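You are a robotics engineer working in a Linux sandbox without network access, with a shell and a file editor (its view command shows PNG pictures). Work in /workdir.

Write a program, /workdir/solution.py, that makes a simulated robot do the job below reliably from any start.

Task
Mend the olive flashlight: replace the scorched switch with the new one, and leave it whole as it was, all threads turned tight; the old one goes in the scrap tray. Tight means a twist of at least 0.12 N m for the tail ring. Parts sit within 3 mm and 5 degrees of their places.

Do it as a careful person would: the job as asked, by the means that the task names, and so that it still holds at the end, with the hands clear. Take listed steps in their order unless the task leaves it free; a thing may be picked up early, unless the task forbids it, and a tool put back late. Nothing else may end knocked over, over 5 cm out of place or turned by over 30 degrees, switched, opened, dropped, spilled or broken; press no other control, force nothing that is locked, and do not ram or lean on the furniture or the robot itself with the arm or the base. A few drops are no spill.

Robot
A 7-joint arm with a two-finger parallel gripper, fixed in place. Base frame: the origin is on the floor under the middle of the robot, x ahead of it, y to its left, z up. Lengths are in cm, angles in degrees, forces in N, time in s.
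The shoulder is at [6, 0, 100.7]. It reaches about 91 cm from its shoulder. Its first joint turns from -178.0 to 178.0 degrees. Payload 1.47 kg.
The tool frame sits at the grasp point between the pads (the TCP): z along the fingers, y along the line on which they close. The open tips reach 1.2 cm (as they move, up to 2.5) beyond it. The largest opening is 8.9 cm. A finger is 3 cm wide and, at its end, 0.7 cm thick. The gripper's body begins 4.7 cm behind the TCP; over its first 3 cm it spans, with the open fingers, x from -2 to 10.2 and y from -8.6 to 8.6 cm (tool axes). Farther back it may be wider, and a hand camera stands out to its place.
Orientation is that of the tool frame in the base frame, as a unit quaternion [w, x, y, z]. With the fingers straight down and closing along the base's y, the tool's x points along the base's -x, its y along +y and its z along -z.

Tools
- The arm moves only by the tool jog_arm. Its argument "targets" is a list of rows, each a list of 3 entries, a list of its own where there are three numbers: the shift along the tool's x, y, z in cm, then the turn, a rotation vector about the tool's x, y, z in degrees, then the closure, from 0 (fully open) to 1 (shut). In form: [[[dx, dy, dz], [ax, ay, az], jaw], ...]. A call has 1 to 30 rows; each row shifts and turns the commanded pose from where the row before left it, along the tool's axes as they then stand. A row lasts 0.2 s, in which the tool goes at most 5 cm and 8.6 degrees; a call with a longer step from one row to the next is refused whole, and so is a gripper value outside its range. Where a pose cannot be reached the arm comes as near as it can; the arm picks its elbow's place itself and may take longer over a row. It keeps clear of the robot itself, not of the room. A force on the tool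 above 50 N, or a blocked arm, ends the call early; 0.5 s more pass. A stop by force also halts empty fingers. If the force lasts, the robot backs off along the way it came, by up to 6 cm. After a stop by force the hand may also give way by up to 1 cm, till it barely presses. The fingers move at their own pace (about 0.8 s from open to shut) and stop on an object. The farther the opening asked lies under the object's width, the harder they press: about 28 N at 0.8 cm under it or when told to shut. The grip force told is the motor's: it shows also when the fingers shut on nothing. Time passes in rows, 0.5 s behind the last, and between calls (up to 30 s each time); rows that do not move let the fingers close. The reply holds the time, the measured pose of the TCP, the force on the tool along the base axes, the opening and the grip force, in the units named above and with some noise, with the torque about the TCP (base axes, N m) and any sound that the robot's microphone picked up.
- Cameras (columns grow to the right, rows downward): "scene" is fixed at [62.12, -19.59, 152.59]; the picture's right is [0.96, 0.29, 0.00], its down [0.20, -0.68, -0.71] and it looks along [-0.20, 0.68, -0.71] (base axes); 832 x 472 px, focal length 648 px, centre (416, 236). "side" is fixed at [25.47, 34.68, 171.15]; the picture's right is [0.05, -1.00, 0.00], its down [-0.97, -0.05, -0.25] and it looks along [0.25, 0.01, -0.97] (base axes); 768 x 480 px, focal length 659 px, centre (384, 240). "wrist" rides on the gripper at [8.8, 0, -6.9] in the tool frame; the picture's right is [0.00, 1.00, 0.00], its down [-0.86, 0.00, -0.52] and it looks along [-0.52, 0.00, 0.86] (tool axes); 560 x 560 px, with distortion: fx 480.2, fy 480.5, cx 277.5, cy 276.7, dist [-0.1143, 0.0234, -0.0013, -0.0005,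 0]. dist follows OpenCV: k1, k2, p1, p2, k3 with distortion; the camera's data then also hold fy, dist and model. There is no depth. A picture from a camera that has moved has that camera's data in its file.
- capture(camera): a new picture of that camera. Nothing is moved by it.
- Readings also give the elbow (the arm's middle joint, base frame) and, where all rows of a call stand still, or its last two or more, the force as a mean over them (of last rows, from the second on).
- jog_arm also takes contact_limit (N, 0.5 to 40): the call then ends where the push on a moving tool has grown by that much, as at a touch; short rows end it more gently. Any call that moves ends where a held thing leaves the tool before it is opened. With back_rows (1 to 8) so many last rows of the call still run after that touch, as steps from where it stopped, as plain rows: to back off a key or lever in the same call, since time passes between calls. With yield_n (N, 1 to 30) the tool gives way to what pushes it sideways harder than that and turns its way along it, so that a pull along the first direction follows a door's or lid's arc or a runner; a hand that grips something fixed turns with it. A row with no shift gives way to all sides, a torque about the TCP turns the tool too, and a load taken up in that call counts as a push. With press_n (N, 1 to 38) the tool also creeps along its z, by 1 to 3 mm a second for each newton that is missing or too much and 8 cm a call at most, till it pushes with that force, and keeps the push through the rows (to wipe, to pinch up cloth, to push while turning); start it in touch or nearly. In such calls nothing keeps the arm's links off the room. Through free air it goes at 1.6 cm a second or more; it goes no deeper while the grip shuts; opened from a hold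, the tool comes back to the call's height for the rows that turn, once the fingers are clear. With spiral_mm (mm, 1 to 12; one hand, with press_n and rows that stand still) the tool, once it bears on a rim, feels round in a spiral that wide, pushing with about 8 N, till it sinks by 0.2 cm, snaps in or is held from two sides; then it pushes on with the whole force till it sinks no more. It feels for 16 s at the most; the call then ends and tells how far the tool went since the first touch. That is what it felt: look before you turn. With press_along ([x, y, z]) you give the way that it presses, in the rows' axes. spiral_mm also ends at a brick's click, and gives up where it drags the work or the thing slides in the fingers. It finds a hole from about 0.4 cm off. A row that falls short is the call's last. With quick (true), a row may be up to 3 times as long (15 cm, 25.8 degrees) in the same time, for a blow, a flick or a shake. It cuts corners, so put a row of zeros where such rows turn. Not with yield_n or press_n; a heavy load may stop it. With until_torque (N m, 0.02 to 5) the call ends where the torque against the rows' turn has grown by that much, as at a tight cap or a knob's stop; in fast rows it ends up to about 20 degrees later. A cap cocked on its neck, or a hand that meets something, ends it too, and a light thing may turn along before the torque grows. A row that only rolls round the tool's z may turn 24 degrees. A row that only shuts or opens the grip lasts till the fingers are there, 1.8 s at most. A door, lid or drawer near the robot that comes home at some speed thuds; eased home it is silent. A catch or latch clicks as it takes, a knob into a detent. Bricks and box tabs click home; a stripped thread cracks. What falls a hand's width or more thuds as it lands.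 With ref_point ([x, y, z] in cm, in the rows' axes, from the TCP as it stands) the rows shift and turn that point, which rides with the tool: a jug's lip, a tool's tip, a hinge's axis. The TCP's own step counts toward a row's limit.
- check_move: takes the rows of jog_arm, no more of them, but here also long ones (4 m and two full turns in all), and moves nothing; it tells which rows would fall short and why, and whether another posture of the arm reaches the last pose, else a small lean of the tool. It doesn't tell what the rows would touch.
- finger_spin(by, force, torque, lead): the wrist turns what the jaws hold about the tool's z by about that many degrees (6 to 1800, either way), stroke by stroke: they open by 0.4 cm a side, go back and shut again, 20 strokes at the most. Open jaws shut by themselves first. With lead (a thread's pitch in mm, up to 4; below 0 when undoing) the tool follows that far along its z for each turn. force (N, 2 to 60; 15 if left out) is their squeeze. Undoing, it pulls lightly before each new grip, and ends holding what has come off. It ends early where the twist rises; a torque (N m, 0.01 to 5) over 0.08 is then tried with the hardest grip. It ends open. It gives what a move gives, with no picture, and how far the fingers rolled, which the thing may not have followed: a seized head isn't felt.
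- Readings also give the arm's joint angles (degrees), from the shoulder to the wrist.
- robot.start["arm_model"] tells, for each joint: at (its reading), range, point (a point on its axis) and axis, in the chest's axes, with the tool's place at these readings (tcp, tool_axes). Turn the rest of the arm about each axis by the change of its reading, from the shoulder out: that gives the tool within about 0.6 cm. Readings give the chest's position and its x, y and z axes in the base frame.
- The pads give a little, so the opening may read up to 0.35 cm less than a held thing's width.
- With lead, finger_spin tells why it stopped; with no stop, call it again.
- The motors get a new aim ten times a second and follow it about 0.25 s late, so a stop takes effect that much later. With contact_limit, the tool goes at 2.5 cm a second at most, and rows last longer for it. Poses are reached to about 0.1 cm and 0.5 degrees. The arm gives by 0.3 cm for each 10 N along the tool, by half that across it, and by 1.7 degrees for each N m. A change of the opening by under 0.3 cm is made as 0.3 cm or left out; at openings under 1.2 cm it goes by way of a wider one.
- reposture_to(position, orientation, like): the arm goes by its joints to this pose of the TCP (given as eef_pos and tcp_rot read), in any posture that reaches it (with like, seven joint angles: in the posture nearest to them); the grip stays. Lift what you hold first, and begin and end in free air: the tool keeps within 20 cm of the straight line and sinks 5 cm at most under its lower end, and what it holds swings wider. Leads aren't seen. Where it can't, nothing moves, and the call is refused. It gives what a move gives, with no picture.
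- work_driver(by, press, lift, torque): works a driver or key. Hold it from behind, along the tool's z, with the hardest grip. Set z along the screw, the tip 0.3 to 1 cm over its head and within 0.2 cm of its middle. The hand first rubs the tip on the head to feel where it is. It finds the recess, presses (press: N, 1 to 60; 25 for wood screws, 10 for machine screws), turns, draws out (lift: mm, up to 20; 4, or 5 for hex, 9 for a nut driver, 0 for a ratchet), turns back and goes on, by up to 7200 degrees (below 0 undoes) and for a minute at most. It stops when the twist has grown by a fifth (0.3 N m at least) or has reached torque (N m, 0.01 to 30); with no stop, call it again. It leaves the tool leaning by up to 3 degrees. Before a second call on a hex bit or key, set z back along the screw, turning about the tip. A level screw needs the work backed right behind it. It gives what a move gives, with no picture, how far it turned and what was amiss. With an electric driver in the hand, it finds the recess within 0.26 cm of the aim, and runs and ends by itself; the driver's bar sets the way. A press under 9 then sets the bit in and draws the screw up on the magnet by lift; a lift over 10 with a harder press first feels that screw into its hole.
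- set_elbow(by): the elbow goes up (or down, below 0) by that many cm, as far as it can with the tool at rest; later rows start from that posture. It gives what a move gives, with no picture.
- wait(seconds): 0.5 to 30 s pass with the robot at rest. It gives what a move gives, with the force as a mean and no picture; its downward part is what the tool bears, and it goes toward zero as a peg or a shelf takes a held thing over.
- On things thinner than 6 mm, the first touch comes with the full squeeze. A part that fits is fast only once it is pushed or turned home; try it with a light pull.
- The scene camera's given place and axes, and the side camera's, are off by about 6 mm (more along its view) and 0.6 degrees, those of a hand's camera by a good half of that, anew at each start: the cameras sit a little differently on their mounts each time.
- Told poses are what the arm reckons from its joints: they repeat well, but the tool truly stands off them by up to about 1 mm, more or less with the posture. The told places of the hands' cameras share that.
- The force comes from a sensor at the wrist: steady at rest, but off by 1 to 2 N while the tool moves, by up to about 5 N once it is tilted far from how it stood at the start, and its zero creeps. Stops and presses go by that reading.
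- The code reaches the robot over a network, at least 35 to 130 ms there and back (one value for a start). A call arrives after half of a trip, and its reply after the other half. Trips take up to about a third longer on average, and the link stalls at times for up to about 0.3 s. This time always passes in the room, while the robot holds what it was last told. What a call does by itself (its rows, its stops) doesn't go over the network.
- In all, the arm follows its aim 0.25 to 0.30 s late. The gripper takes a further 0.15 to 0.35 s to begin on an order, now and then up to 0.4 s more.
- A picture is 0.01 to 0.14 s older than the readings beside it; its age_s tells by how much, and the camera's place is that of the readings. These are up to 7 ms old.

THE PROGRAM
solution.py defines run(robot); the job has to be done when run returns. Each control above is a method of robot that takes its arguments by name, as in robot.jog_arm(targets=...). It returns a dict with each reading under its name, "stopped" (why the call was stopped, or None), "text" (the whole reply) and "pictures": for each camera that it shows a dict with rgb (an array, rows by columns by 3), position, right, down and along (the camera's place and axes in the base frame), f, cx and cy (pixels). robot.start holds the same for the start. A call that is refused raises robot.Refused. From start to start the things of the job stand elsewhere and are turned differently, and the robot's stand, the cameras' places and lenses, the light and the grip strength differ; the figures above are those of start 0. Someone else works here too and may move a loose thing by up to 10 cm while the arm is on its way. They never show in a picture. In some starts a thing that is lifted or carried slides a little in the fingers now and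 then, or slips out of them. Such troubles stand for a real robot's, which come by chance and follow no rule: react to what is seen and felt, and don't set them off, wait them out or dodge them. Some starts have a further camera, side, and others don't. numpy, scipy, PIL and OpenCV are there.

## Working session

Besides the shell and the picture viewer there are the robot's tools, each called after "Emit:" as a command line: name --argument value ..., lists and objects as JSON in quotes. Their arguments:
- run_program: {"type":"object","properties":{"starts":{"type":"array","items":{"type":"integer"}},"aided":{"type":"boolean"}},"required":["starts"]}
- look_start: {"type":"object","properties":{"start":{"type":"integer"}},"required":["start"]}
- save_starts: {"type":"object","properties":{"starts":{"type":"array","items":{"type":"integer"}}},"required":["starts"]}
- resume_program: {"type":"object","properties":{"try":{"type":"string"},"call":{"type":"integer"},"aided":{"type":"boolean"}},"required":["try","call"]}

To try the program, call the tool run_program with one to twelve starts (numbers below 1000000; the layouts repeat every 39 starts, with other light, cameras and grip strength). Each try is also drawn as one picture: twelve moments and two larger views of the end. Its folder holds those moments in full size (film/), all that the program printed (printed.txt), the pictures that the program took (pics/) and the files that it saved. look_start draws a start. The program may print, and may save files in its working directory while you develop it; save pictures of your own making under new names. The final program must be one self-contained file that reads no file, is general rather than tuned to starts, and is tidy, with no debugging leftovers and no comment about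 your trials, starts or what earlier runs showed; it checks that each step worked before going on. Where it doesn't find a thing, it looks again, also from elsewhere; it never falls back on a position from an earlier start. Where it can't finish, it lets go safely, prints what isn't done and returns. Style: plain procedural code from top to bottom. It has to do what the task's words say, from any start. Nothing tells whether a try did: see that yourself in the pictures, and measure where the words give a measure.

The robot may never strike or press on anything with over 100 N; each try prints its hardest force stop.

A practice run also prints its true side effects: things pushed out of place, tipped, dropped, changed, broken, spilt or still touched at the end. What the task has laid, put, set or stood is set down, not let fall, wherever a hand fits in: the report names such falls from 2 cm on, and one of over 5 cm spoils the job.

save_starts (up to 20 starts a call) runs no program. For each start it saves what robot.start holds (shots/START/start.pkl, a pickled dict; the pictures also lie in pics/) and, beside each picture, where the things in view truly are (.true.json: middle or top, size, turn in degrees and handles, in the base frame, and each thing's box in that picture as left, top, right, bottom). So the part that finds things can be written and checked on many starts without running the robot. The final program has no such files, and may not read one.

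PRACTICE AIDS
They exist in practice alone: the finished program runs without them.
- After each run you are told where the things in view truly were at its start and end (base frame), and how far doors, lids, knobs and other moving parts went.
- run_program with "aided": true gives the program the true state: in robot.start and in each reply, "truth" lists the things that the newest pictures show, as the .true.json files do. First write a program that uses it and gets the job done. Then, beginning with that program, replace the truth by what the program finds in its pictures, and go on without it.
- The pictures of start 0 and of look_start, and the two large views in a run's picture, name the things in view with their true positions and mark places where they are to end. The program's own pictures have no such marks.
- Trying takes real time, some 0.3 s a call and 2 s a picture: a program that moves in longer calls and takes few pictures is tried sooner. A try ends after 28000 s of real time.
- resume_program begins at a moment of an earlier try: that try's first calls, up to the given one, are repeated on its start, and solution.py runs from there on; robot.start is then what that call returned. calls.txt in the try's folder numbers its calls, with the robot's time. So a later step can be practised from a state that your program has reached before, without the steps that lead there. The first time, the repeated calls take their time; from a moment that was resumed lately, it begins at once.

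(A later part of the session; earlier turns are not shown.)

View /workdir/dev/c.jpg

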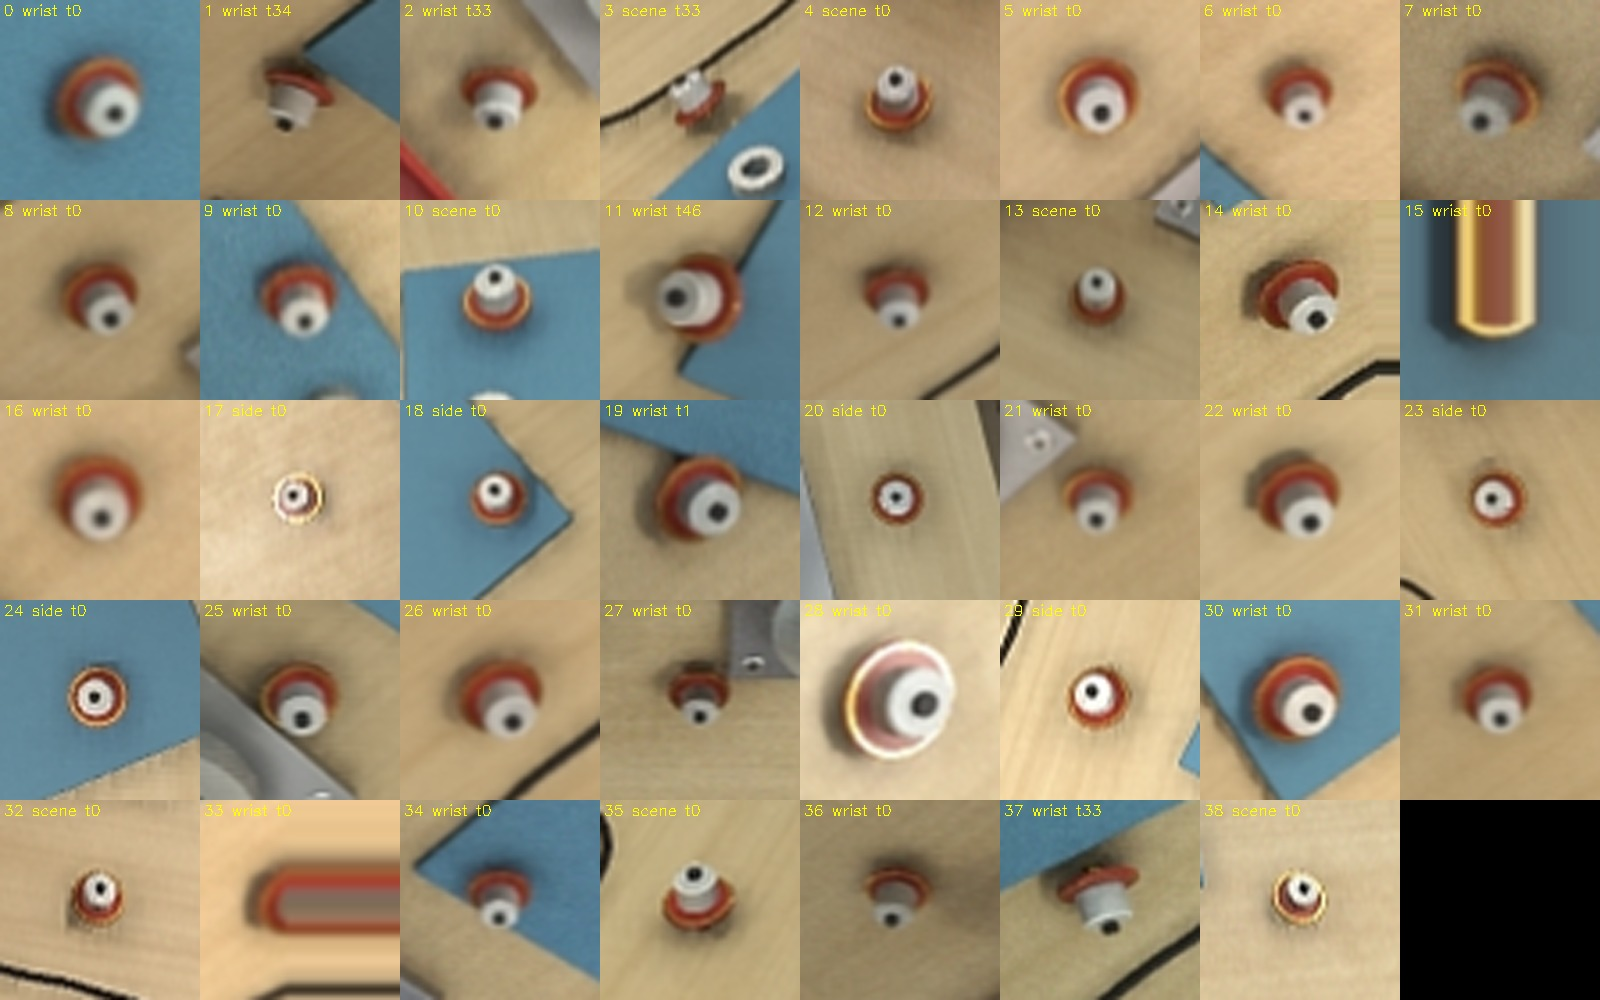

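```bash
cd /workdir; cat > dev/lib0.py <<'E'
import numpy as np, cv2, pickle
from scipy.spatial.transform import Rotation as Rot
S={}
def note(r):
    S['r']=r
    return r
def pose():
    r=S['r']; q=r['tcp_rot']
    return np.array(r['eef_pos'],float), Rot.from_quat([q[1],q[2],q[3],q[0]]).as_matrix()
def down(az,tilt=0.0):
    a=np.radians(az)
    x=np.array([np.cos(a),np.sin(a),0]); z=np.array([0,0,-1.]); y=np.cross(z,x)
    return np.column_stack([x,y,z])@Rot.from_euler('y',tilt,degrees=True).as_matrix()
def jawof(w): return float(np.clip(1-w/8.9,0,1))
def rows_to(p,R,jaw,step=4.5,turn=8.0):
    p0,R0=pose()
    rv=Rot.from_matrix(R0.T@R).as_rotvec()
    n=int(max(1,np.ceil(np.linalg.norm(p-p0)/step),np.ceil(np.degrees(np.linalg.norm(rv))/turn)))
    rows=[]
    for i in range(n):
        Ri=R0@Rot.from_rotvec(rv*i/n).as_matrix()
        rows.append([list(map(float,Ri.T@(p-p0)/n)),list(map(float,np.degrees(rv)/n)),jaw])
    return rows
def go(robot,p,R=None,jaw=None,step=4.5,**k):
    if R is None: R=pose()[1]
    if jaw is None: jaw=S['jaw']
    S['jaw']=jaw
    rows=rows_to(np.array(p,float),R,jaw,step)
    for i in range(0,len(rows),30):
        r=note(robot.jog_arm(targets=rows[i:i+30],**k))
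        if r['stopped']: break
    show('go',r)
    return r
def grip(robot,w):
    S['jaw']=jawof(w)
    r=note(robot.jog_arm(targets=[[[0,0,0],[0,0,0],S['jaw']]]))
    show('grip',r); return r
def show(t,r):
    print(t,r['time_s'],r['eef_pos'],r['tcp_rot'],'F',r['contact_force'],'M',r['moment'],'op',r['opening'],r['finger_force'],'j',r['joint angles'],'stop',r['stopped'],list(r.get('pictures',{})))
def truth(r):
    return {t['name']:t for t in r.get('truth',[])}
def ptruth(r):
    for n,t in truth(r).items():
        if any(k in n for k in ['switch','ring','flash','wash','spac']): print('   ',n,t.get('centre'),t.get('size'),t.get('yaw'),t.get('tilt'),t.get('foot_top_z'))
def cap(robot,c='wrist'):
    r=note(robot.capture(camera=c)); ptruth(r); return r
E
cat > dev/e1.py <<'E'
def run(robot):
    note(robot.start); S['jaw']=0.0
    T=truth(robot.start); print(robot.start['truth'])
    c=np.array(T['tail ring']['centre']); n=np.array(T['new switch']['centre'])
    R=down(170)
    r=go(robot,c+[0,0,9],R); print(r['text']); cap(robot)
    r=go(robot,c+[0,0,4],R); cap(robot)
    R2=down(170,-25)
    r=go(robot,c+[0,0,0]-R2[:,2]*6,R2); cap(robot)
    r=go(robot,c+[0,0,6],R)
    r=go(robot,c+[0,0,0.3],R,jawof(5.0),step=2); cap(robot)
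    r=grip(robot,2.8); print(r['text']); cap(robot)
    r=note(robot.finger_spin(by=-360,force=30,torque=0.6,lead=-1.0)); print(r['text']); print([k for k in r]); cap(robot)
E
cat dev/lib0.py dev/e1.py > solution.py
```

```text
(no output)
```

Emit:
run_program --starts '[0]' --aided true

```text
start 0: the program crashed; ended at 3 s after 2 calls; force stops 0; side effects: none; picture: runs/003_start0/film.png
truly, at the start (base frame, cm): new switch middle [43.6, 49.1, 77.7], turned -76.0 degrees; switch boot middle [51.3, 38.6, 90.4], turned -45.0 degrees; tail ring middle [51.3, 38.6, 89.1], turned -45.0 degrees; scrap top [62.9, 29.8, 76.5], turned -54.0 degrees; olive flashlight middle [51.3, 38.6, 82.8], turned -45.0 degrees
truly, at the end (base frame, cm): new switch middle [43.6, 49.1, 77.7], turned -76.0 degrees; switch boot middle [51.3, 38.6, 90.4], turned -45.0 degrees; tail ring middle [51.3, 38.6, 89.1], turned -45.0 degrees; scrap top [62.9, 29.8, 76.5], turned -54.0 degrees; olive flashlight middle [51.3, 38.6, 82.8], turned -45.0 degrees; repair board middle [46.1, 49.5, 76.8], turned -57.0 degrees; alcohol bottle cap middle [74.9, 41.7, 89.4], turned -35.0 degrees; scrap tray middle [62.9, 29.8, 77.3], turned -54.0 degrees; alcohol bottle middle [74.9, 41.7, 83.0], turned -35.0 degrees; soldering iron cord middle [59.6, 59.7, 76.7]; lab beaker middle [75.6, 52.4, 80.8], turned -45.0 degrees; solder station heat dial middle [70.0, 61.4, 79.5], turned to -120.0 degrees (shut -120.0, open 120.0); solder station power switch middle [72.9, 59.7, 79.4], turned to -12.0 degrees (shut -12.0, open 12.0); fume fan rotor middle [86.0, 41.3, 86.2], turned to 0.0 degrees (shut 0.0, open 360.0); fume fan middle [86.3, 41.0, 84.5], turned -135.0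 degrees; soldering iron middle [58.2, 75.3, 80.7], turned 45.0 degrees
truly, parts that move: solder station heat dial turns from -120 (shut) to 120 (open) degrees: -120 at the start, -120 to -120 on the way, -120 at the end; solder station power switch turns from -12 (shut) to 12 (open) degrees: -12 at the start, -12 to -12 on the way, -12 at the end; fume fan rotor turns from 0 (shut) to 360 (open) degrees: 0 at the start, 0 to 0 on the way, 0 at the end
[{'name': 'new switch', 'centre': [43.6, 49.1, 77.7], 'size': [2.4, 2.4, 2.1], 'yaw': -76.0, 'tilt': 0, 'foot_top_z': [76.7, 78.7]}, {'name': 'switch boot', 'centre': [51.3, 38.6, 90.4], 'size': [2.3, 2.2, 1.5], 'yaw': -45.0, 'tilt': 0, 'foot_top_z': [89.7, 91.2]}, {'name': 'tail ring', 'centre': [51.3, 38.6, 89.1], 'size': [3.6, 3.6, 2.5], 'yaw': -45.0, 'tilt': 0, 'foot_top_z': [87.9, 90.4]}, {'name': 'scrap', 'top': [62.9, 29.8, 76.5], 'size': [9.4, 11.4], 'yaw': -54.0}, {'name': 'olive flashlight', 'centre': [51.3, 38.6, 82.8], 'size': [4.4, 5.1, 11.9], 'yaw': -45.0, 'tilt': 0, 'foot_top_z': [76.9, 88.8]}]
go 2.6 [51.27, 38.58, 98.22] [-0.001, 0.086, 0.996, 0.003] F [0.0, 0.0, -0.1] M [0.0, 0.0, 0.0] op 8.88 0.0 j [39.5, 24.2, 1.0, 82.5, -0.2, 73.2, -129.5] stop None []
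time_s: 2.6
eef_pos: [51.27, 38.58, 98.22]
tcp_rot: [-0.001, 0.086, 0.996, 0.003]
contact_force: [0.0, 0.0, -0.1]
moment: [0.0, 0.0, 0.0]
opening: 8.88
finger_force: 0.0
joint angles: [39.5, 24.2, 1.0, 82.5, -0.2, 73.2, -129.5]
elbow: [18.92, 10.8, 125.3]
joints allow a turn about the tool's z of: [320.0, -50.0]
chest position: [0.0, 0.0, 100.7]
chest axes: [[1.0, 0.0, 0.0], [0.0, 1.0, 0.0], [0.0, 0.0, 1.0]]
    new switch [43.6, 49.1, 77.7] [2.4, 2.4, 2.1] -76.0 0 [76.7, 78.7]
    switch boot [51.3, 38.6, 90.4] [2.3, 2.2, 1.5] -45.0 0 [89.7, 91.2]
    tail ring [51.3, 38.6, 89.1] [3.6, 3.6, 2.5] -45.0 0 [87.9, 90.4]
    olive flashlight [51.3, 38.6, 82.8] [4.4, 5.1, 11.9] -45.0 0 [76.9, 88.8]
    soldering iron cord [59.6, 59.7, 76.7] None None None None
    solder station power switch [72.9, 59.7, 79.4] None None None None
    soldering iron [58.2, 75.3, 80.7] [18.2, 1.5, 1.5] 45.0 0 [79.9, 81.4]
Traceback (most recent call last):
  File "solution.py", line 53, in run
    r=go(robot,c+[0,0,4],R); cap(robot)
  File "solution.py", line 28, in go
    rows=rows_to(np.array(p,float),R,jaw,step)
  File "solution.py", line 16, in rows_to
    p0,R0=pose()
          ~~~~^^
  File "solution.py", line 8, in pose
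    r=S['r']; q=r['tcp_rot']
                ~^^^^^^^^^^^
KeyError: 'tcp_rot'
```

```bash
cd /workdir; sed -i "s/r=note(robot.capture(camera=c)); ptruth(r); return r/r=robot.capture(camera=c); ptruth(r); return r/; s/if any(k in n for k in \['switch','ring','flash','wash','spac'\])/if any(k in n for k in ['switch','ring','flash','wash','spac']) and 'solder' not in n/" dev/lib0.py; cat dev/lib0.py dev/e1.py > solution.py; ls -R runs/003_start0 | head -30; cat runs/003_start0/calls.txt
```

```text
runs/003_start0:
calls.txt
film
film.png
pics
printed.txt
solution.py

runs/003_start0/film:
00_0s.png
01_0s.png
02_0s.png
03_0s.png
04_0s.png
05_0s.png
06_3s.png
07_3s.png
08_3s.png
09_3s.png
10_3s.png
11_3s.png

runs/003_start0/pics:
000_scene.json
000_scene.png
000_side.json
000_side.png
000_wrist.json
000_wrist.png
002_wrist.json
1 2.6 s jog_arm
2 2.6 s capture
```

Emit:
run_program --starts '[0]' --aided true

```text
start 0: the program ran to its end; ended at 44 s after 13 calls; force stops 0; side effects: none; picture: runs/004_start0/film.png
truly, at the start (base frame, cm): new switch middle [43.6, 49.1, 77.7], turned -76.0 degrees; switch boot middle [51.3, 38.6, 90.4], turned -45.0 degrees; tail ring middle [51.3, 38.6, 89.1], turned -45.0 degrees; scrap top [62.9, 29.8, 76.5], turned -54.0 degrees; olive flashlight middle [51.3, 38.6, 82.8], turned -45.0 degrees
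truly, at the end (base frame, cm): new switch middle [43.6, 49.1, 77.7], turned -76.0 degrees; switch boot middle [51.2, 38.6, 90.4], turned -44.0 degrees; tail ring middle [51.2, 38.6, 89.3], turned -45.0 degrees; scrap top [62.9, 29.8, 76.5], turned -54.0 degrees; olive flashlight middle [51.2, 38.6, 82.8], turned -44.0 degrees; repair board middle [46.1, 49.5, 76.8], turned -57.0 degrees; scrap tray middle [62.9, 29.8, 77.3], turned -54.0 degrees; alcohol bottle cap middle [74.9, 41.7, 89.4], turned -35.0 degrees; alcohol bottle middle [74.9, 41.7, 83.0], turned -35.0 degrees; soldering iron cord middle [59.6, 59.7, 76.7]; lab beaker middle [75.6, 52.4, 80.8], turned -45.0 degrees; solder station heat dial middle [70.0, 61.4, 79.5], turned to -120.0 degrees (shut -120.0, open 120.0); solder station power switch middle [72.9, 59.7, 79.4], turned to -12.0 degrees (shut -12.0, open 12.0); fume fan rotor middle [86.0, 41.3, 86.2], turned to 0.0 degrees (shut 0.0, open 360.0); fume fan middle [86.3, 41.0, 84.5], turned -135.0 degrees; soldering iron middle [58.2, 75.3, 80.7], turned 45.0 degrees
truly, parts that move: solder station heat dial turns from -120 (shut) to 120 (open) degrees: -120 at the start, -120 to -120 on the way, -120 at the end; solder station power switch turns from -12 (shut) to 12 (open) degrees: -12 at the start, -12 to -12 on the way, -12 at the end; fume fan rotor turns from 0 (shut) to 360 (open) degrees: 0 at the start, 0 to 0 on the way, 0 at the end
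9] -45.0 0 [76.9, 88.8]
go 7.4 [51.27, 38.71, 95.13] [0.002, 0.086, 0.996, -0.002] F [-0.2, 0.3, -0.2] M [-0.03, -0.02, 0.0] op 8.88 0.1 j [41.8, 25.2, -1.4, 86.0, 0.4, 68.8, -129.8] stop None []
go 8.6 [51.42, 38.53, 89.37] [0.002, 0.086, 0.996, -0.002] F [0.1, 0.2, 0.1] M [-0.02, 0.0, 0.0] op 5.0 0.0 j [41.1, 27.9, -0.8, 91.6, 0.1, 60.5, -129.7] stop None []
    new switch [43.6, 49.1, 77.7] [2.4, 2.4, 2.1] -76.0 0 [76.7, 78.7]
    switch boot [51.3, 38.6, 90.4] [2.3, 2.2, 1.5] -45.0 0 [89.7, 91.2]
    tail ring [51.3, 38.6, 89.1] [3.6, 3.6, 2.5] -45.0 0 [87.9, 90.4]
    olive flashlight [51.3, 38.6, 82.8] [4.4, 5.1, 11.9] -45.0 0 [76.9, 88.8]
grip 10.3 [51.4, 38.52, 89.33] [0.0, 0.086, 0.996, 0.002] F [0.2, 0.3, -0.1] M [-0.01, 0.01, 0.0] op 3.56 21.7 j [40.8, 27.7, -0.7, 91.9, 0.5, 60.2, -130.1] stop None []
time_s: 10.3
eef_pos: [51.4, 38.52, 89.33]
tcp_rot: [0.0, 0.086, 0.996, 0.002]
contact_force: [0.2, 0.3, -0.1]
mean force: [0.2, 0.38, -0.12]
moment: [-0.01, 0.01, 0.0]
opening: 3.56
finger_force: 21.7
joint angles: [40.8, 27.7, -0.7, 91.9, 0.5, 60.2, -130.1]
elbow: [19.9, 11.91, 124.21]
joints allow a turn about the tool's z of: [330.0, -50.0]
chest position: [0.0, 0.0, 100.7]
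chest axes: [[1.0, 0.0, 0.0], [0.0, 1.0, 0.0], [0.0, 0.0, 1.0]]
    new switch [43.6, 49.1, 77.7] [2.4, 2.4, 2.1] -76.0 0 [76.7, 78.7]
    switch boot [51.3, 38.6, 90.4] [2.3, 2.2, 1.5] -45.0 0 [89.7, 91.2]
    tail ring [51.2, 38.6, 89.1] [3.6, 3.6, 2.5] -45.0 0 [87.9, 90.4]
    olive flashlight [51.2, 38.6, 82.8] [4.4, 5.1, 11.9] -45.0 0 [76.9, 88.8]
time_s: 44.4
eef_pos: [51.24, 38.57, 89.55]
tcp_rot: [-0.001, 0.087, 0.996, 0.003]
contact_force: [0.2, 0.0, 0.0]
mean force: [0.24, 0.09, -0.11]
moment: [0.0, 0.02, 0.0]
opening: 5.36
finger_force: 0.1
joint angles: [27.6, 28.3, 15.7, 91.9, -8.1, 60.8, -124.5]
elbow: [21.59, 9.7, 124.09]
chest position: [0.0, 0.0, 100.7]
chest axes: [[1.0, 0.0, 0.0], [0.0, 1.0, 0.0], [0.0, 0.0, 1.0]]
fingers rolled: -360.0
strokes: 3
['stopped', 'text', 'time_s', 'eef_pos', 'tcp_rot', 'contact_force', 'mean force', 'moment', 'opening', 'finger_force', 'joint angles', 'elbow', 'chest position', 'chest axes', 'fingers rolled', 'strokes', 'truth', 'pictures']
    new switch [43.6, 49.1, 77.7] [2.4, 2.4, 2.1] -76.0 0 [76.7, 78.7]
    switch boot [51.2, 38.6, 90.4] [2.3, 2.2, 1.5] -44.0 0 [89.7, 91.2]
    tail ring [51.2, 38.6, 89.3] [3.6, 3.6, 2.5] -45.0 0 [88.0, 90.5]
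    olive flashlight [51.2, 38.6, 82.8] [4.4, 5.1, 11.9] -44.0 0 [76.9, 88.8]
```

```bash
cd /workdir; cat > dev/sheet.py <<'E'
import sys,glob,cv2,numpy as np,os
# usage: sheet.py run_dir [cols] [size] [idx list]
d=sys.argv[1]; cols=int(sys.argv[2]) if len(sys.argv)>2 else 3; S=int(sys.argv[3]) if len(sys.argv)>3 else 560
fs=sorted(glob.glob(d+'/pics/*_wrist.png'))
if len(sys.argv)>4:
    want=[int(x) for x in sys.argv[4].split(',')]; fs=[f for f in fs if int(os.path.basename(f)[:3]) in want]
crop=[int(x) for x in sys.argv[5].split(',')] if len(sys.argv)>5 else None
ims=[]
for f in fs:
    im=cv2.imread(f)
    if crop: im=im[crop[1]:crop[1]+crop[2],crop[0]:crop[0]+crop[2]]
    im=cv2.resize(im,(S,S),interpolation=cv2.INTER_AREA if S<im.shape[0] else cv2.INTER_CUBIC); cv2.putText(im,os.path.basename(f)[:3],(4,18),0,0.6,(0,255,255),2); ims.append(im)
while len(ims)%cols: ims.append(np.zeros_like(ims[0]))
cv2.imwrite('dev/s.jpg',np.vstack([np.hstack(ims[i:i+cols]) for i in range(0,len(ims),cols)]),[1,92])
print([os.path.basename(f)[:3] for f in fs])
E
python3 dev/sheet.py runs/004_start0 3 500 2,4,6,9,11,13; cat runs/004_start0/calls.txt; head -30 runs/004_start0/printed.txt | grep -v '^  ' | cut -c1-250
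```

```text
['002', '004']
1 2.5 s jog_arm
2 2.6 s capture
3 4.4 s jog_arm
4 4.4 s capture
5 6.0 s jog_arm
6 6.0 s capture
7 7.4 s jog_arm
8 8.6 s jog_arm
9 8.6 s capture
10 10.3 s jog_arm
11 10.4 s capture
12 44.4 s finger_spin
13 44.5 s capture
[{'name': 'new switch', 'centre': [43.6, 49.1, 77.7], 'size': [2.4, 2.4, 2.1], 'yaw': -76.0, 'tilt': 0, 'foot_top_z': [76.7, 78.7]}, {'name': 'switch boot', 'centre': [51.3, 38.6, 90.4], 'size': [2.3, 2.2, 1.5], 'yaw': -45.0, 'tilt': 0, 'foot_top_z':
go 2.5 [51.3, 38.64, 98.24] [0.002, 0.088, 0.996, 0.001] F [0.0, 0.0, -0.1] M [0.0, 0.0, 0.0] op 8.88 0.0 j [39.7, 24.3, 1.0, 82.3, -0.5, 73.3, -129.2] stop None []
time_s: 2.5
eef_pos: [51.3, 38.64, 98.24]
tcp_rot: [0.002, 0.088, 0.996, 0.001]
contact_force: [0.0, 0.0, -0.1]
moment: [0.0, 0.0, 0.0]
opening: 8.88
finger_force: 0.0
joint angles: [39.7, 24.3, 1.0, 82.3, -0.5, 73.3, -129.2]
elbow: [18.92, 10.8, 125.2]
joints allow a turn about the tool's z of: [320.0, -50.0]
chest position: [0.0, 0.0, 100.7]
chest axes: [[1.0, 0.0, 0.0], [0.0, 1.0, 0.0], [0.0, 0.0, 1.0]]
go 4.4 [51.25, 38.57, 92.93] [-0.003, 0.088, 0.996, -0.001] F [-0.1, 0.0, -0.1] M [0.0, -0.02, 0.0] op 8.88 0.1 j [39.2, 26.0, 1.5, 88.3, -0.6, 65.9, -129.2] stop None []
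go 6.0 [48.8, 38.97, 94.59] [0.214, 0.084, 0.973, -0.017] F [0.1, 0.0, -0.3] M [0.0, -0.01, 0.0] op 8.88 0.0 j [51.2, 13.4, -2.8, 109.1, -28.0, 47.4, -104.2] stop None []
go 7.4 [51.27, 38.71, 95.13] [0.002, 0.086, 0.996, -0.002] F [-0.2, 0.3, -0.2] M [-0.03, -0.02, 0.0] op 8.88 0.1 j [41.8, 25.2, -1.4, 86.0, 0.4, 68.8, -129.8] stop None []
go 8.6 [51.42, 38.53, 89.37] [0.002, 0.086, 0.996, -0.002] F [0.1, 0.2, 0.1] M [-0.02, 0.0, 0.0] op 5.0 0.0 j [41.1, 27.9, -0.8, 91.6, 0.1, 60.5, -129.7] stop None []
```

View /workdir/dev/s.jpg

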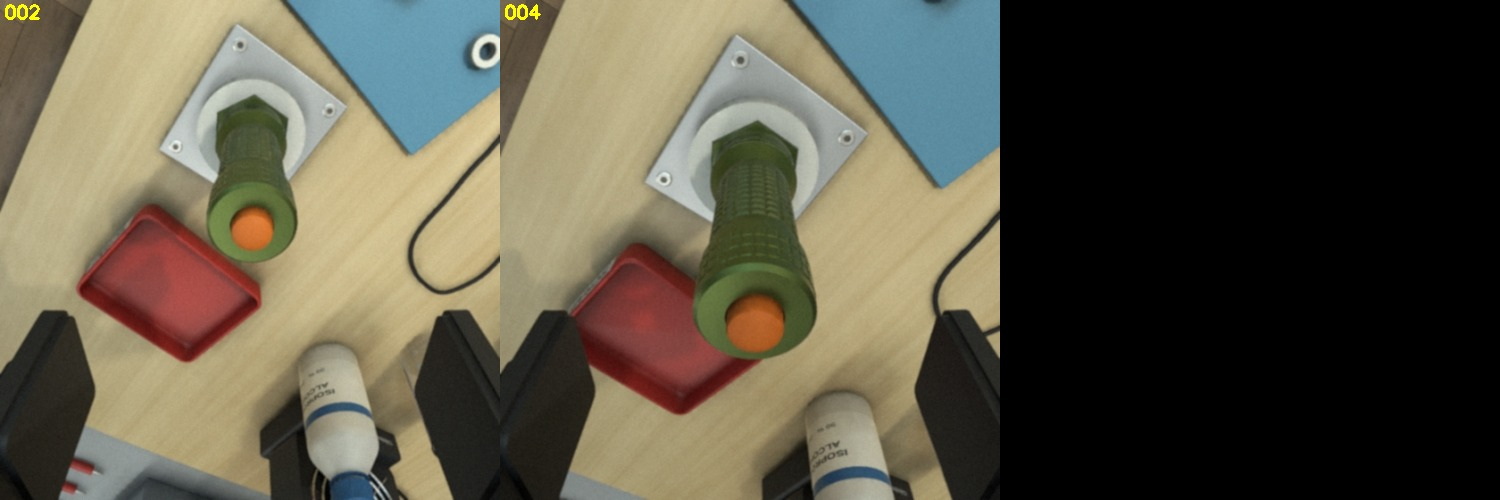

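```bash
cd /workdir; ls runs/004_start0/pics | tr '\n' ' '; cat runs/004_start0/pics/002_wrist.json; python3 dev/sheet.py runs/004_start0 4 450 3,5,6,7
```

```text
000_scene.json 000_scene.png 000_side.json 000_side.png 000_wrist.json 000_wrist.png 002_wrist.json 002_wrist.png 004_wrist.json 004_wrist.png 007_wrist.json 007_wrist.png 010_wrist.json 010_wrist.png 012_wrist.json 012_wrist.png 015_wrist.json 015_wrist.png {"position": [42.69, 40.07, 105.1], "right": [0.1736, 0.9849, 0.0005], "down": [0.8413, -0.1486, 0.5198], "along": [0.512, -0.0898, -0.8542], "f": 480.2, "cx": 277.5, "cy": 276.7, "fy": 480.5, "dist": [-0.1143, 0.0234, -0.0013, -0.0005, 0], "model": "radial", "age_s": 0.045}['007']
```

View /workdir/dev/s.jpg

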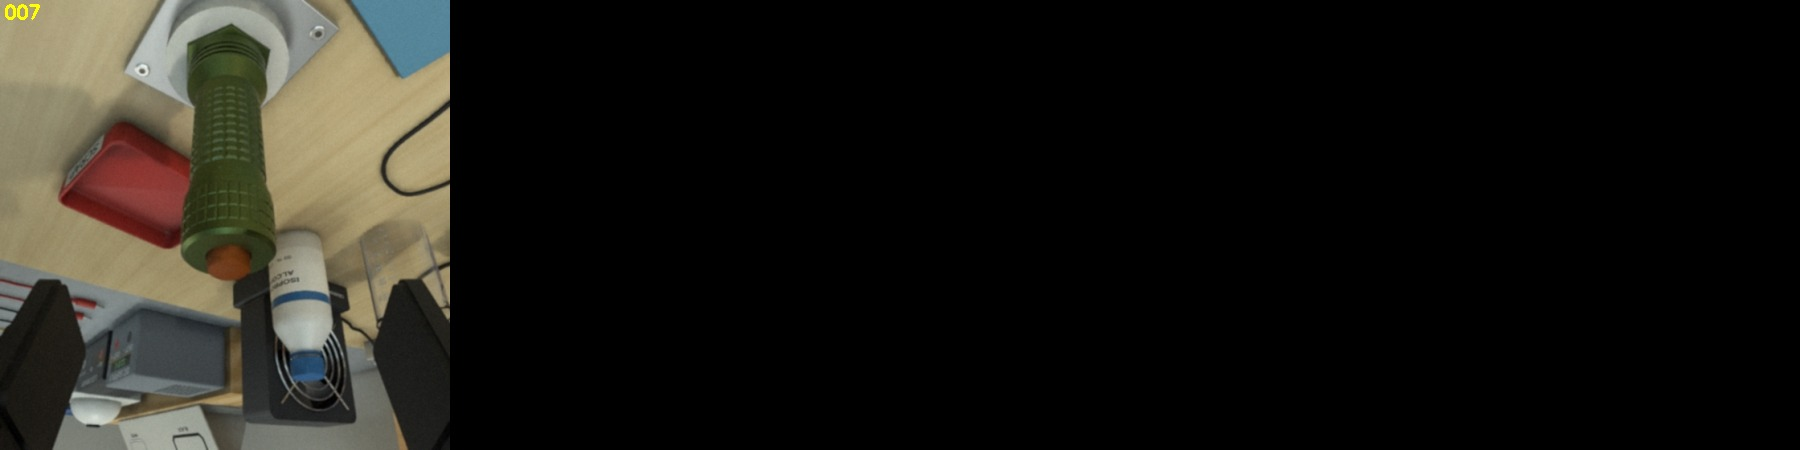

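```bash
cd /workdir; cat > dev/e2.py <<'E'
def run(robot):
    S['jaw']=jawof(5.3)
    note(robot.wait(seconds=0.5))
    r=note(robot.finger_spin(by=-1800,force=20,lead=-1.5)); print(r['text']); cap(robot)
    p,R=pose()
    S['jaw']=jawof(2.8)
    go(robot,p+[0,0,1.0],R,step=0.3,contact_limit=8); cap(robot)
    go(robot,p+[0,0,5.0],R,step=1,contact_limit=8); cap(robot)
    R2=down(170)
    go(robot,p+[4,-0.7,5.0],R2); cap(robot)
E
cat dev/lib0.py dev/e2.py > solution.py
```

```text
(no output)
```

Emit:
resume_program --try "runs/004_start0" --call 13 --aided true

```text
start 0: the program ran to its end; ended at 113 s after 9 calls; force stops 0; side effects: ts ring is still touched; picture: runs/005_start0/film.png
truly, at the start (base frame, cm): new switch middle [43.6, 49.1, 77.7], turned -76.0 degrees; switch boot middle [51.3, 38.6, 90.4], turned -45.0 degrees; tail ring middle [51.3, 38.6, 89.1], turned -45.0 degrees; scrap top [62.9, 29.8, 76.5], turned -54.0 degrees; olive flashlight middle [51.3, 38.6, 82.8], turned -45.0 degrees
truly, at the end (base frame, cm): new switch middle [43.6, 49.1, 77.7], turned -76.0 degrees; switch spacer middle [51.2, 38.6, 89.3], turned -44.0 degrees; switch boot middle [51.2, 38.6, 90.4], turned -43.0 degrees; tail ring middle [55.2, 37.9, 95.1], turned -45.0 degrees; scorched switch middle [51.2, 38.6, 88.9], turned -44.0 degrees; scrap top [62.9, 29.8, 76.5], turned -54.0 degrees; olive flashlight middle [51.3, 38.6, 82.8], turned -44.0 degrees; alcohol bottle cap middle [74.9, 41.7, 89.4], turned -35.0 degrees; scrap tray middle [62.9, 29.8, 77.3], turned -54.0 degrees; repair board middle [46.1, 49.5, 76.8], turned -57.0 degrees; alcohol bottle middle [74.9, 41.7, 83.0], turned -35.0 degrees; soldering iron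 cord middle [59.6, 59.7, 76.7]; lab beaker middle [75.6, 52.4, 80.8], turned -45.0 degrees; solder station heat dial middle [70.0, 61.4, 79.5], turned to -120.0 degrees (shut -120.0, open 120.0); fume fan rotor middle [86.0, 41.3, 86.2], turned to 0.0 degrees (shut 0.0, open 360.0); solder station power switch middle [72.9, 59.7, 79.4], turned to -12.0 degrees (shut -12.0, open 12.0)
truly, parts that move: solder station heat dial turns from -120 (shut) to 120 (open) degrees: -120 at the start, -120 to -120 on the way, -120 at the end; solder station power switch turns from -12 (shut) to 12 (open) degrees: -12 at the start, -12 to -12 on the way, -12 at the end; fume fan rotor turns from 0 (shut) to 360 (open) degrees: 0 at the start, 0 to 0 on the way, 0 at the end
3]
contact_force: [0.2, 0.2, -0.3]
moment: [-0.03, 0.01, 0.0]
opening: 3.56
finger_force: 27.6
joint angles: [9.6, 32.5, 39.1, 90.8, -21.7, 64.3, -166.4]
elbow: [24.28, 6.53, 123.2]
chest position: [0.0, 0.0, 100.7]
chest axes: [[1.0, 0.0, 0.0], [0.0, 1.0, 0.0], [0.0, 0.0, 1.0]]
fingers rolled: -770.0
strokes: 5
stopped: it has come off its thread and is still held
    new switch [43.6, 49.1, 77.7] [2.4, 2.4, 2.1] -76.0 0 [76.7, 78.7]
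    switch boot [51.2, 38.6, 90.4] [2.3, 2.2, 1.5] -43.0 0 [89.7, 91.2]
    tail ring [51.3, 38.5, 90.1] [3.6, 3.6, 2.5] 5.0 1 [88.8, 91.4]
    olive flashlight [51.3, 38.6, 82.8] [4.4, 5.1, 11.9] -44.0 0 [76.9, 88.8]
go 108.5 [51.21, 38.54, 91.51] [0.001, -0.344, 0.939, 0.003] F [0.3, 0.2, -0.4] M [-0.02, 0.03, -0.01] op 3.56 27.4 j [9.5, 31.8, 39.5, 89.9, -21.2, 65.7, -166.7] stop None []
    new switch [43.6, 49.1, 77.7] [2.4, 2.4, 2.1] -76.0 0 [76.7, 78.7]
    switch spacer [51.2, 38.6, 89.3] [2.3, 2.3, 1.2] -44.0 0 [88.7, 89.9]
    switch boot [51.2, 38.6, 90.4] [2.3, 2.2, 1.5] -43.0 0 [89.7, 91.2]
    tail ring [51.2, 38.5, 91.2] [3.6, 3.6, 2.5] 5.0 1 [89.9, 92.4]
    scorched switch [51.2, 38.6, 88.9] [2.4, 2.4, 2.1] -44.0 0 [87.9, 90.0]
    olive flashlight [51.3, 38.6, 82.8] [4.4, 5.1, 11.9] -44.0 0 [76.9, 88.8]
go 110.8 [51.3, 38.48, 95.36] [0.001, -0.344, 0.939, 0.003] F [0.2, 0.1, -0.5] M [-0.01, 0.02, -0.01] op 3.56 27.7 j [9.5, 30.1, 40.4, 85.9, -19.8, 71.1, -167.8] stop None []
    new switch [43.6, 49.1, 77.7] [2.4, 2.4, 2.1] -76.0 0 [76.7, 78.7]
    switch spacer [51.2, 38.6, 89.3] [2.3, 2.3, 1.2] -44.0 0 [88.7, 89.9]
    switch boot [51.2, 38.6, 90.4] [2.3, 2.2, 1.5] -43.0 0 [89.7, 91.2]
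    tail ring [51.3, 38.5, 95.0] [3.6, 3.6, 2.5] 5.0 1 [93.8, 96.3]
    scorched switch [51.2, 38.6, 88.9] [2.4, 2.4, 2.1] -44.0 0 [87.9, 90.0]
    olive flashlight [51.3, 38.6, 82.8] [4.4, 5.1, 11.9] -44.0 0 [76.9, 88.8]
go 112.8 [55.15, 37.91, 95.51] [0.001, 0.087, 0.996, 0.002] F [0.0, 0.0, -0.1] M [0.0, -0.01, 0.0] op 3.56 27.2 j [16.5, 33.7, 30.1, 76.9, -16.8, 73.6, -122.9] stop None []
    new switch [43.6, 49.1, 77.7] [2.4, 2.4, 2.1] -76.0 0 [76.7, 78.7]
    switch spacer [51.2, 38.6, 89.3] [2.3, 2.3, 1.2] -44.0 0 [88.7, 89.9]
    switch boot [51.2, 38.6, 90.4] [2.3, 2.2, 1.5] -43.0 0 [89.7, 91.2]
    tail ring [55.2, 37.9, 95.1] [3.6, 3.6, 2.5] -45.0 1 [93.9, 96.4]
    scorched switch [51.2, 38.6, 88.9] [2.4, 2.4, 2.1] -44.0 0 [87.9, 90.0]
    olive flashlight [51.3, 38.6, 82.8] [4.4, 5.1, 11.9] -44.0 0 [76.9, 88.8]
```

```bash
cd /workdir; ls runs/005_start0/pics | tr '\n' ' '; python3 dev/sheet.py runs/005_start0 4 480; cat runs/005_start0/calls.txt | tail -10
```

```text
016_wrist.json 016_wrist.png 020_wrist.json 020_wrist.png 022_wrist.json 022_wrist.png 024_wrist.json 024_wrist.png 027_wrist.json 027_wrist.png ['016', '020', '022', '024', '027']
13 44.5 s capture
14 45.5 s wait
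15 107.1 s finger_spin
16 107.2 s capture
17 108.5 s jog_arm
18 108.6 s capture
19 110.8 s jog_arm
20 110.8 s capture
21 112.8 s jog_arm
22 112.8 s capture
```

View /workdir/dev/s.jpg

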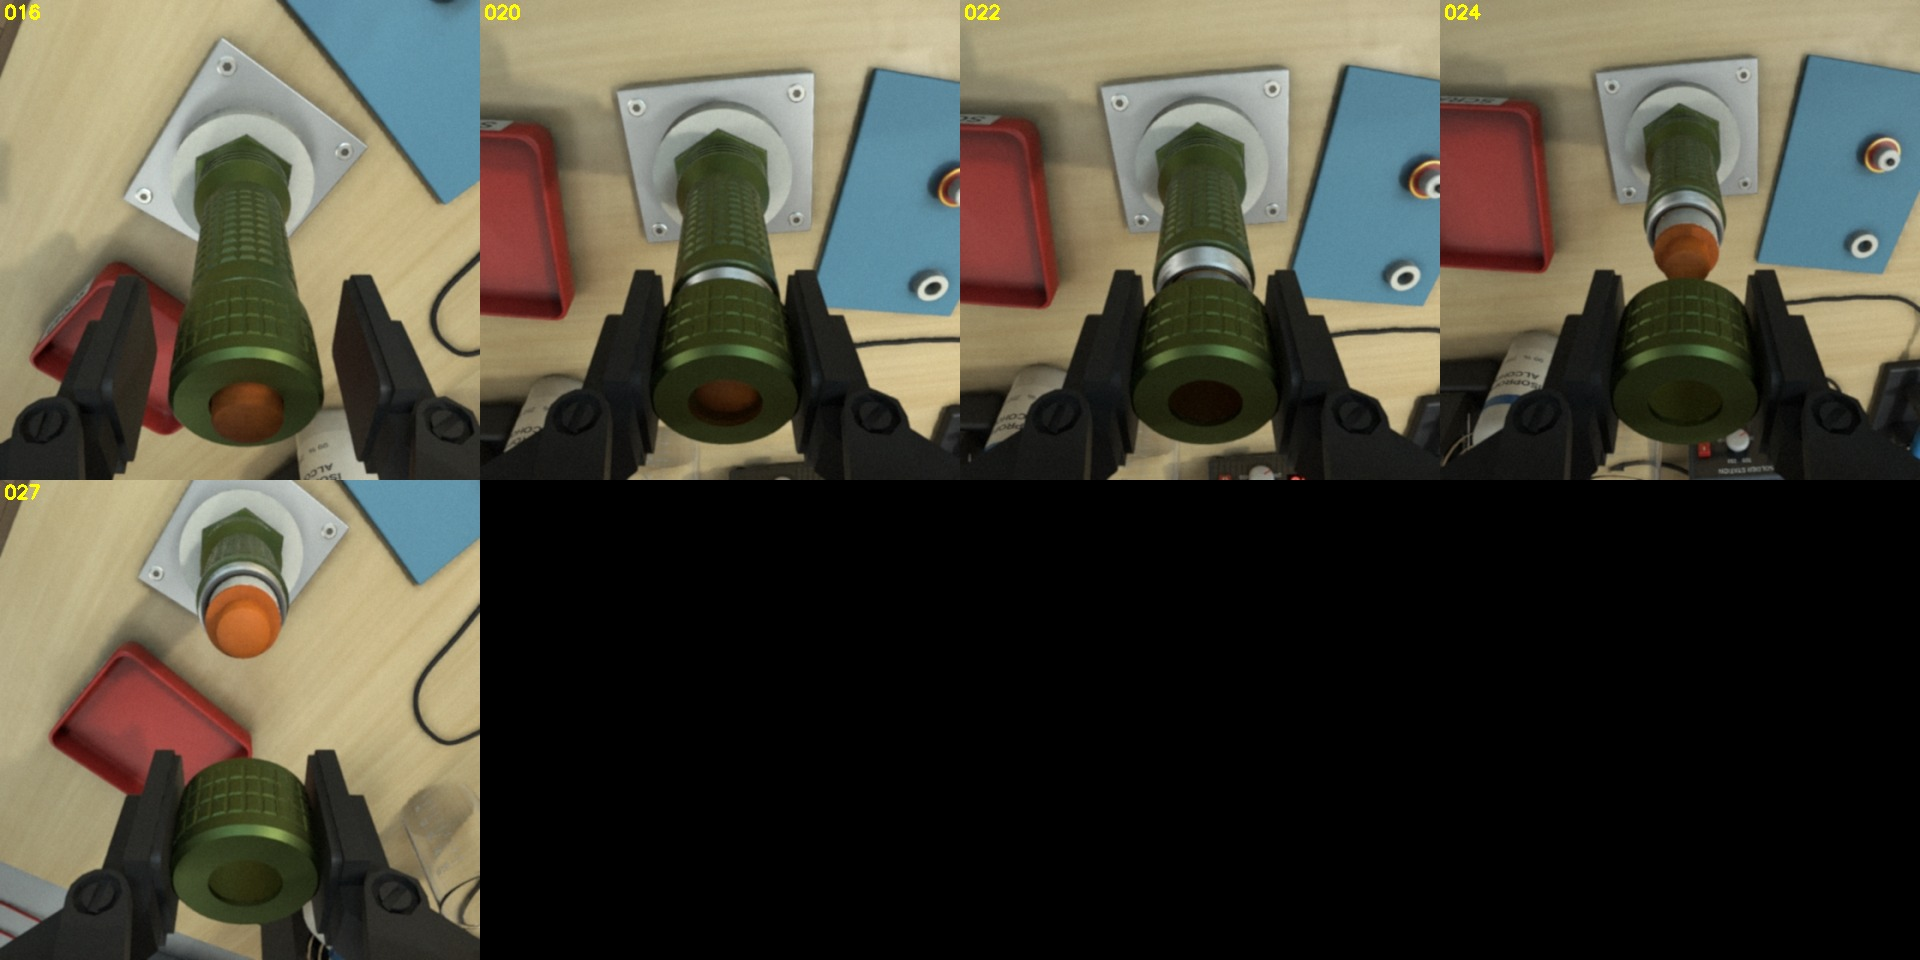

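```bash
cd /workdir; cat > dev/e3.py <<'E'
def run(robot):
    note(robot.start); S['jaw']=0.0
    R=down(135)
    p=np.array([36.,56.,83])
    go(robot,p+[0,0,15],R); go(robot,p,R)
    for w in [8.9,7,5,4,3.6,3,2.4,1.8,1.3,0]:
        grip(robot,w)
        go(robot,[36,56,79.2],R)
        r=go(robot,[36,56,76.5],R,step=0.1,contact_limit=3)
        r=note(robot.wait(seconds=0.5)); print('W',w,r['opening'],r['eef_pos'],r['mean force'])
        go(robot,[36,56,80.5],R)
E
cat dev/lib0.py dev/e3.py > solution.py
```

```text
(no output)
```

Emit:
run_program --starts '[0]' --aided true

```text
start 0: the program ran to its end; ended at 73 s after 52 calls; force stops 0; side effects: none; picture: runs/006_start0/film.png
truly, at the start (base frame, cm): new switch middle [43.6, 49.1, 77.7], turned -76.0 degrees; switch boot middle [51.3, 38.6, 90.4], turned -45.0 degrees; tail ring middle [51.3, 38.6, 89.1], turned -45.0 degrees; scrap top [62.9, 29.8, 76.5], turned -54.0 degrees; olive flashlight middle [51.3, 38.6, 82.8], turned -45.0 degrees
truly, at the end (base frame, cm): new switch middle [43.6, 49.1, 77.7], turned -76.0 degrees; switch boot middle [51.3, 38.6, 90.4], turned -45.0 degrees; tail ring middle [51.3, 38.6, 89.1], turned -45.0 degrees; scrap top [62.9, 29.8, 76.5], turned -54.0 degrees; repair board middle [46.1, 49.5, 76.8], turned -57.0 degrees; solder spool middle [45.0, 73.9, 78.2], turned -15.0 degrees; olive flashlight middle [51.3, 38.6, 82.8], turned -45.0 degrees; nail brush middle [35.0, 79.6, 77.8], turned -40.0 degrees; soldering iron cord middle [59.6, 59.7, 76.7]; soldering iron middle [58.2, 75.3, 80.7], turned 45.0 degrees; soldering iron stand middle [58.0, 75.0, 78.8], turned -45.0 degrees; cotton swab middle [41.4, 84.7, 76.3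], turned 49.0 degrees; led board middle [50.2, 82.8, 76.2], turned 35.0 degrees; cotton swab middle [40.1, 86.6, 76.3], turned 42.0 degrees; cotton swab middle [31.1, 88.4, 76.4], turned 35.0 degrees; solder station heat dial middle [70.0, 61.4, 79.5], turned to -120.0 degrees (shut -120.0, open 120.0)
truly, parts that move: solder station heat dial turns from -120 (shut) to 120 (open) degrees: -120 at the start, -120 to -120 on the way, -120 at the end
.02, 0.0] op 1.8 0.0 j [54.5, 42.1, 9.6, 84.4, -8.0, 53.7, -68.9] stop None []
go 56.2 [36.03, 56.08, 79.26] [0.0, 0.384, 0.923, -0.001] F [0.3, 0.1, 0.1] M [-0.01, 0.02, 0.0] op 1.8 0.0 j [54.7, 44.0, 9.4, 83.2, -8.2, 53.6, -68.3] stop None []
go 58.6 [36.02, 56.0, 78.62] [-0.001, 0.384, 0.923, -0.002] F [0.1, -0.2, 0.6] M [0.0, 0.04, 0.01] op 1.8 0.0 j [54.7, 44.6, 9.5, 83.4, -8.3, 52.9, -68.3] stop stopped in row 9: the force on the tool changed by as much as was asked; the commanded pose now lies on the row's line, as far along as the tool got []
W 1.8 1.8 [36.03, 56.0, 78.62] [0.13, -0.02, 0.36]
go 60.6 [35.97, 56.01, 80.49] [0.0, 0.384, 0.923, 0.001] F [0.4, 0.2, -0.1] M [-0.02, 0.04, 0.0] op 1.8 0.1 j [54.5, 42.7, 9.8, 83.4, -8.2, 54.5, -68.3] stop None []
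grip 61.8 [35.96, 56.01, 80.49] [0.0, 0.384, 0.923, 0.001] F [0.3, 0.1, -0.1] M [-0.01, 0.03, 0.0] op 1.28 0.0 j [54.5, 42.7, 9.8, 83.4, -8.2, 54.5, -68.3] stop None []
go 62.5 [36.02, 55.99, 79.22] [0.0, 0.38, 0.925, 0.001] F [0.4, 0.2, -0.1] M [-0.03, 0.04, 0.0] op 1.28 0.0 j [54.4, 43.8, 9.8, 83.8, -8.5, 53.1, -68.7] stop None []
go 64.7 [36.02, 56.01, 78.6] [0.0, 0.38, 0.925, 0.0] F [0.1, -0.1, 0.3] M [-0.03, 0.03, 0.0] op 1.28 0.2 j [54.4, 44.5, 9.8, 83.7, -8.6, 52.5, -68.6] stop stopped in row 8: the force on the tool changed by as much as was asked; the commanded pose now lies on the row's line, as far along as the tool got []
W 1.3 1.28 [36.02, 56.02, 78.6] [0.11, -0.11, 0.16]
go 66.7 [35.93, 56.01, 80.51] [0.0, 0.384, 0.923, -0.001] F [0.3, 0.1, 0.0] M [-0.01, 0.03, -0.01] op 1.28 0.0 j [54.3, 42.7, 10.1, 83.2, -8.4, 54.8, -68.2] stop None []
grip 67.8 [35.95, 55.99, 80.52] [0.0, 0.384, 0.923, -0.001] F [0.1, 0.0, -0.2] M [0.0, 0.01, 0.0] op 0.0 22.9 j [54.3, 42.7, 10.1, 83.2, -8.4, 54.8, -68.2] stop None []
go 68.6 [35.98, 56.05, 79.23] [0.0, 0.384, 0.923, 0.0] F [0.7, 0.0, 0.6] M [0.03, 0.08, 0.01] op 0.0 22.3 j [54.4, 44.0, 10.0, 83.4, -8.7, 53.4, -68.0] stop None []
go 70.9 [36.01, 55.96, 78.52] [0.0, 0.384, 0.923, -0.001] F [0.4, 0.1, 0.3] M [0.02, 0.03, 0.01] op 0.0 22.2 j [54.3, 44.6, 10.0, 83.6, -8.8, 52.6, -68.0] stop stopped in row 8: the force on the tool changed by as much as was asked; the commanded pose now lies on the row's line, as far along as the tool got []
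W 0 0.0 [36.01, 55.96, 78.52] [0.36, 0.01, 0.06]
go 72.8 [36.04, 56.02, 80.46] [0.0, 0.38, 0.925, -0.001] F [0.3, 0.2, 0.1] M [-0.02, 0.04, 0.0] op 0.0 22.6 j [54.0, 42.9, 10.4, 83.0, -8.7, 54.9, -68.6] stop None []
```

```bash
cd /workdir; d=$(ls -d runs/* | tail -1); grep -B1 '^W' $d/printed.txt | cut -c1-330 | sed 's/j \[[^]]*\]//'
```

```text
go 11.8 [35.98, 55.96, 77.32] [0.0, 0.382, 0.924, 0.0] F [0.0, 0.2, 0.5] M [-0.03, 0.01, 0.0] op 8.88 0.3  stop stopped in row 22: the force on the tool changed by as much as was asked; the commanded pose now lies on the row's line, as far along as the tool got []
W 8.9 8.88 [35.98, 55.96, 77.33] [0.08, 0.06, 0.32]
--
go 19.3 [36.04, 56.09, 77.94] [0.0, 0.382, 0.924, 0.0] F [0.1, 0.2, 0.8] M [-0.01, 0.01, 0.0] op 7.0 0.1  stop stopped in row 16: the force on the tool changed by as much as was asked; the commanded pose now lies on the row's line, as far along as the tool got []
W 7 7.0 [36.04, 56.09, 77.95] [0.15, 0.12, 0.55]
--
go 26.2 [35.99, 55.99, 78.38] [0.0, 0.382, 0.924, -0.001] F [0.0, 0.0, 0.5] M [0.01, 0.01, 0.0] op 5.0 0.2  stop stopped in row 11: the force on the tool changed by as much as was asked; the commanded pose now lies on the row's line, as far along as the tool got []
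W 5 5.0 [36.0, 55.99, 78.38] [-0.06, 0.02, 0.29]
--
go 33.3 [36.06, 55.99, 78.49] [0.001, 0.382, 0.924, 0.002] F [-0.1, 0.0, 0.5] M [-0.05, 0.02, -0.01] op 4.0 0.1  stop stopped in row 10: the force on the tool changed by as much as was asked; the commanded pose now lies on the row's line, as far along as the tool got []
W 4 4.0 [36.07, 56.0, 78.5] [-0.04, 0.08, 0.13]
--
go 39.9 [36.06, 55.99, 78.53] [0.001, 0.384, 0.923, 0.002] F [-0.2, -0.1, 0.7] M [-0.06, 0.01, 0.0] op 3.6 0.2  stop stopped in row 10: the force on the tool changed by as much as was asked; the commanded pose now lies on the row's line, as far along as the tool got []
W 3.6 3.6 [36.08, 56.0, 78.54] [0.01, 0.11, 0.13]
--
go 46.3 [35.98, 56.02, 78.58] [0.003, 0.384, 0.923, 0.0] F [-0.1, -0.2, 0.6] M [-0.03, 0.03, 0.0] op 3.0 0.2  stop stopped in row 10: the force on the tool changed by as much as was asked; the commanded pose now lies on the row's line, as far along as the tool got []
W 3 3.0 [35.98, 56.03, 78.58] [0.09, 0.01, 0.23]
--
go 52.6 [35.99, 56.08, 78.6] [0.0, 0.384, 0.923, -0.002] F [0.3, -0.1, 0.5] M [-0.02, 0.07, 0.01] op 2.4 0.0  stop stopped in row 9: the force on the tool changed by as much as was asked; the commanded pose now lies on the row's line, as far along as the tool got []
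W 2.4 2.4 [35.99, 56.08, 78.6] [0.19, -0.05, 0.31]
--
go 58.6 [36.02, 56.0, 78.62] [-0.001, 0.384, 0.923, -0.002] F [0.1, -0.2, 0.6] M [0.0, 0.04, 0.01] op 1.8 0.0  stop stopped in row 9: the force on the tool changed by as much as was asked; the commanded pose now lies on the row's line, as far along as the tool got []
W 1.8 1.8 [36.03, 56.0, 78.62] [0.13, -0.02, 0.36]
--
go 64.7 [36.02, 56.01, 78.6] [0.0, 0.38, 0.925, 0.0] F [0.1, -0.1, 0.3] M [-0.03, 0.03, 0.0] op 1.28 0.2  stop stopped in row 8: the force on the tool changed by as much as was asked; the commanded pose now lies on the row's line, as far along as the tool got []
W 1.3 1.28 [36.02, 56.02, 78.6] [0.11, -0.11, 0.16]
--
go 70.9 [36.01, 55.96, 78.52] [0.0, 0.384, 0.923, -0.001] F [0.4, 0.1, 0.3] M [0.02, 0.03, 0.01] op 0.0 22.2  stop stopped in row 8: the force on the tool changed by as much as was asked; the commanded pose now lies on the row's line, as far along as the tool got []
W 0 0.0 [36.01, 55.96, 78.52] [0.36, 0.01, 0.06]
```

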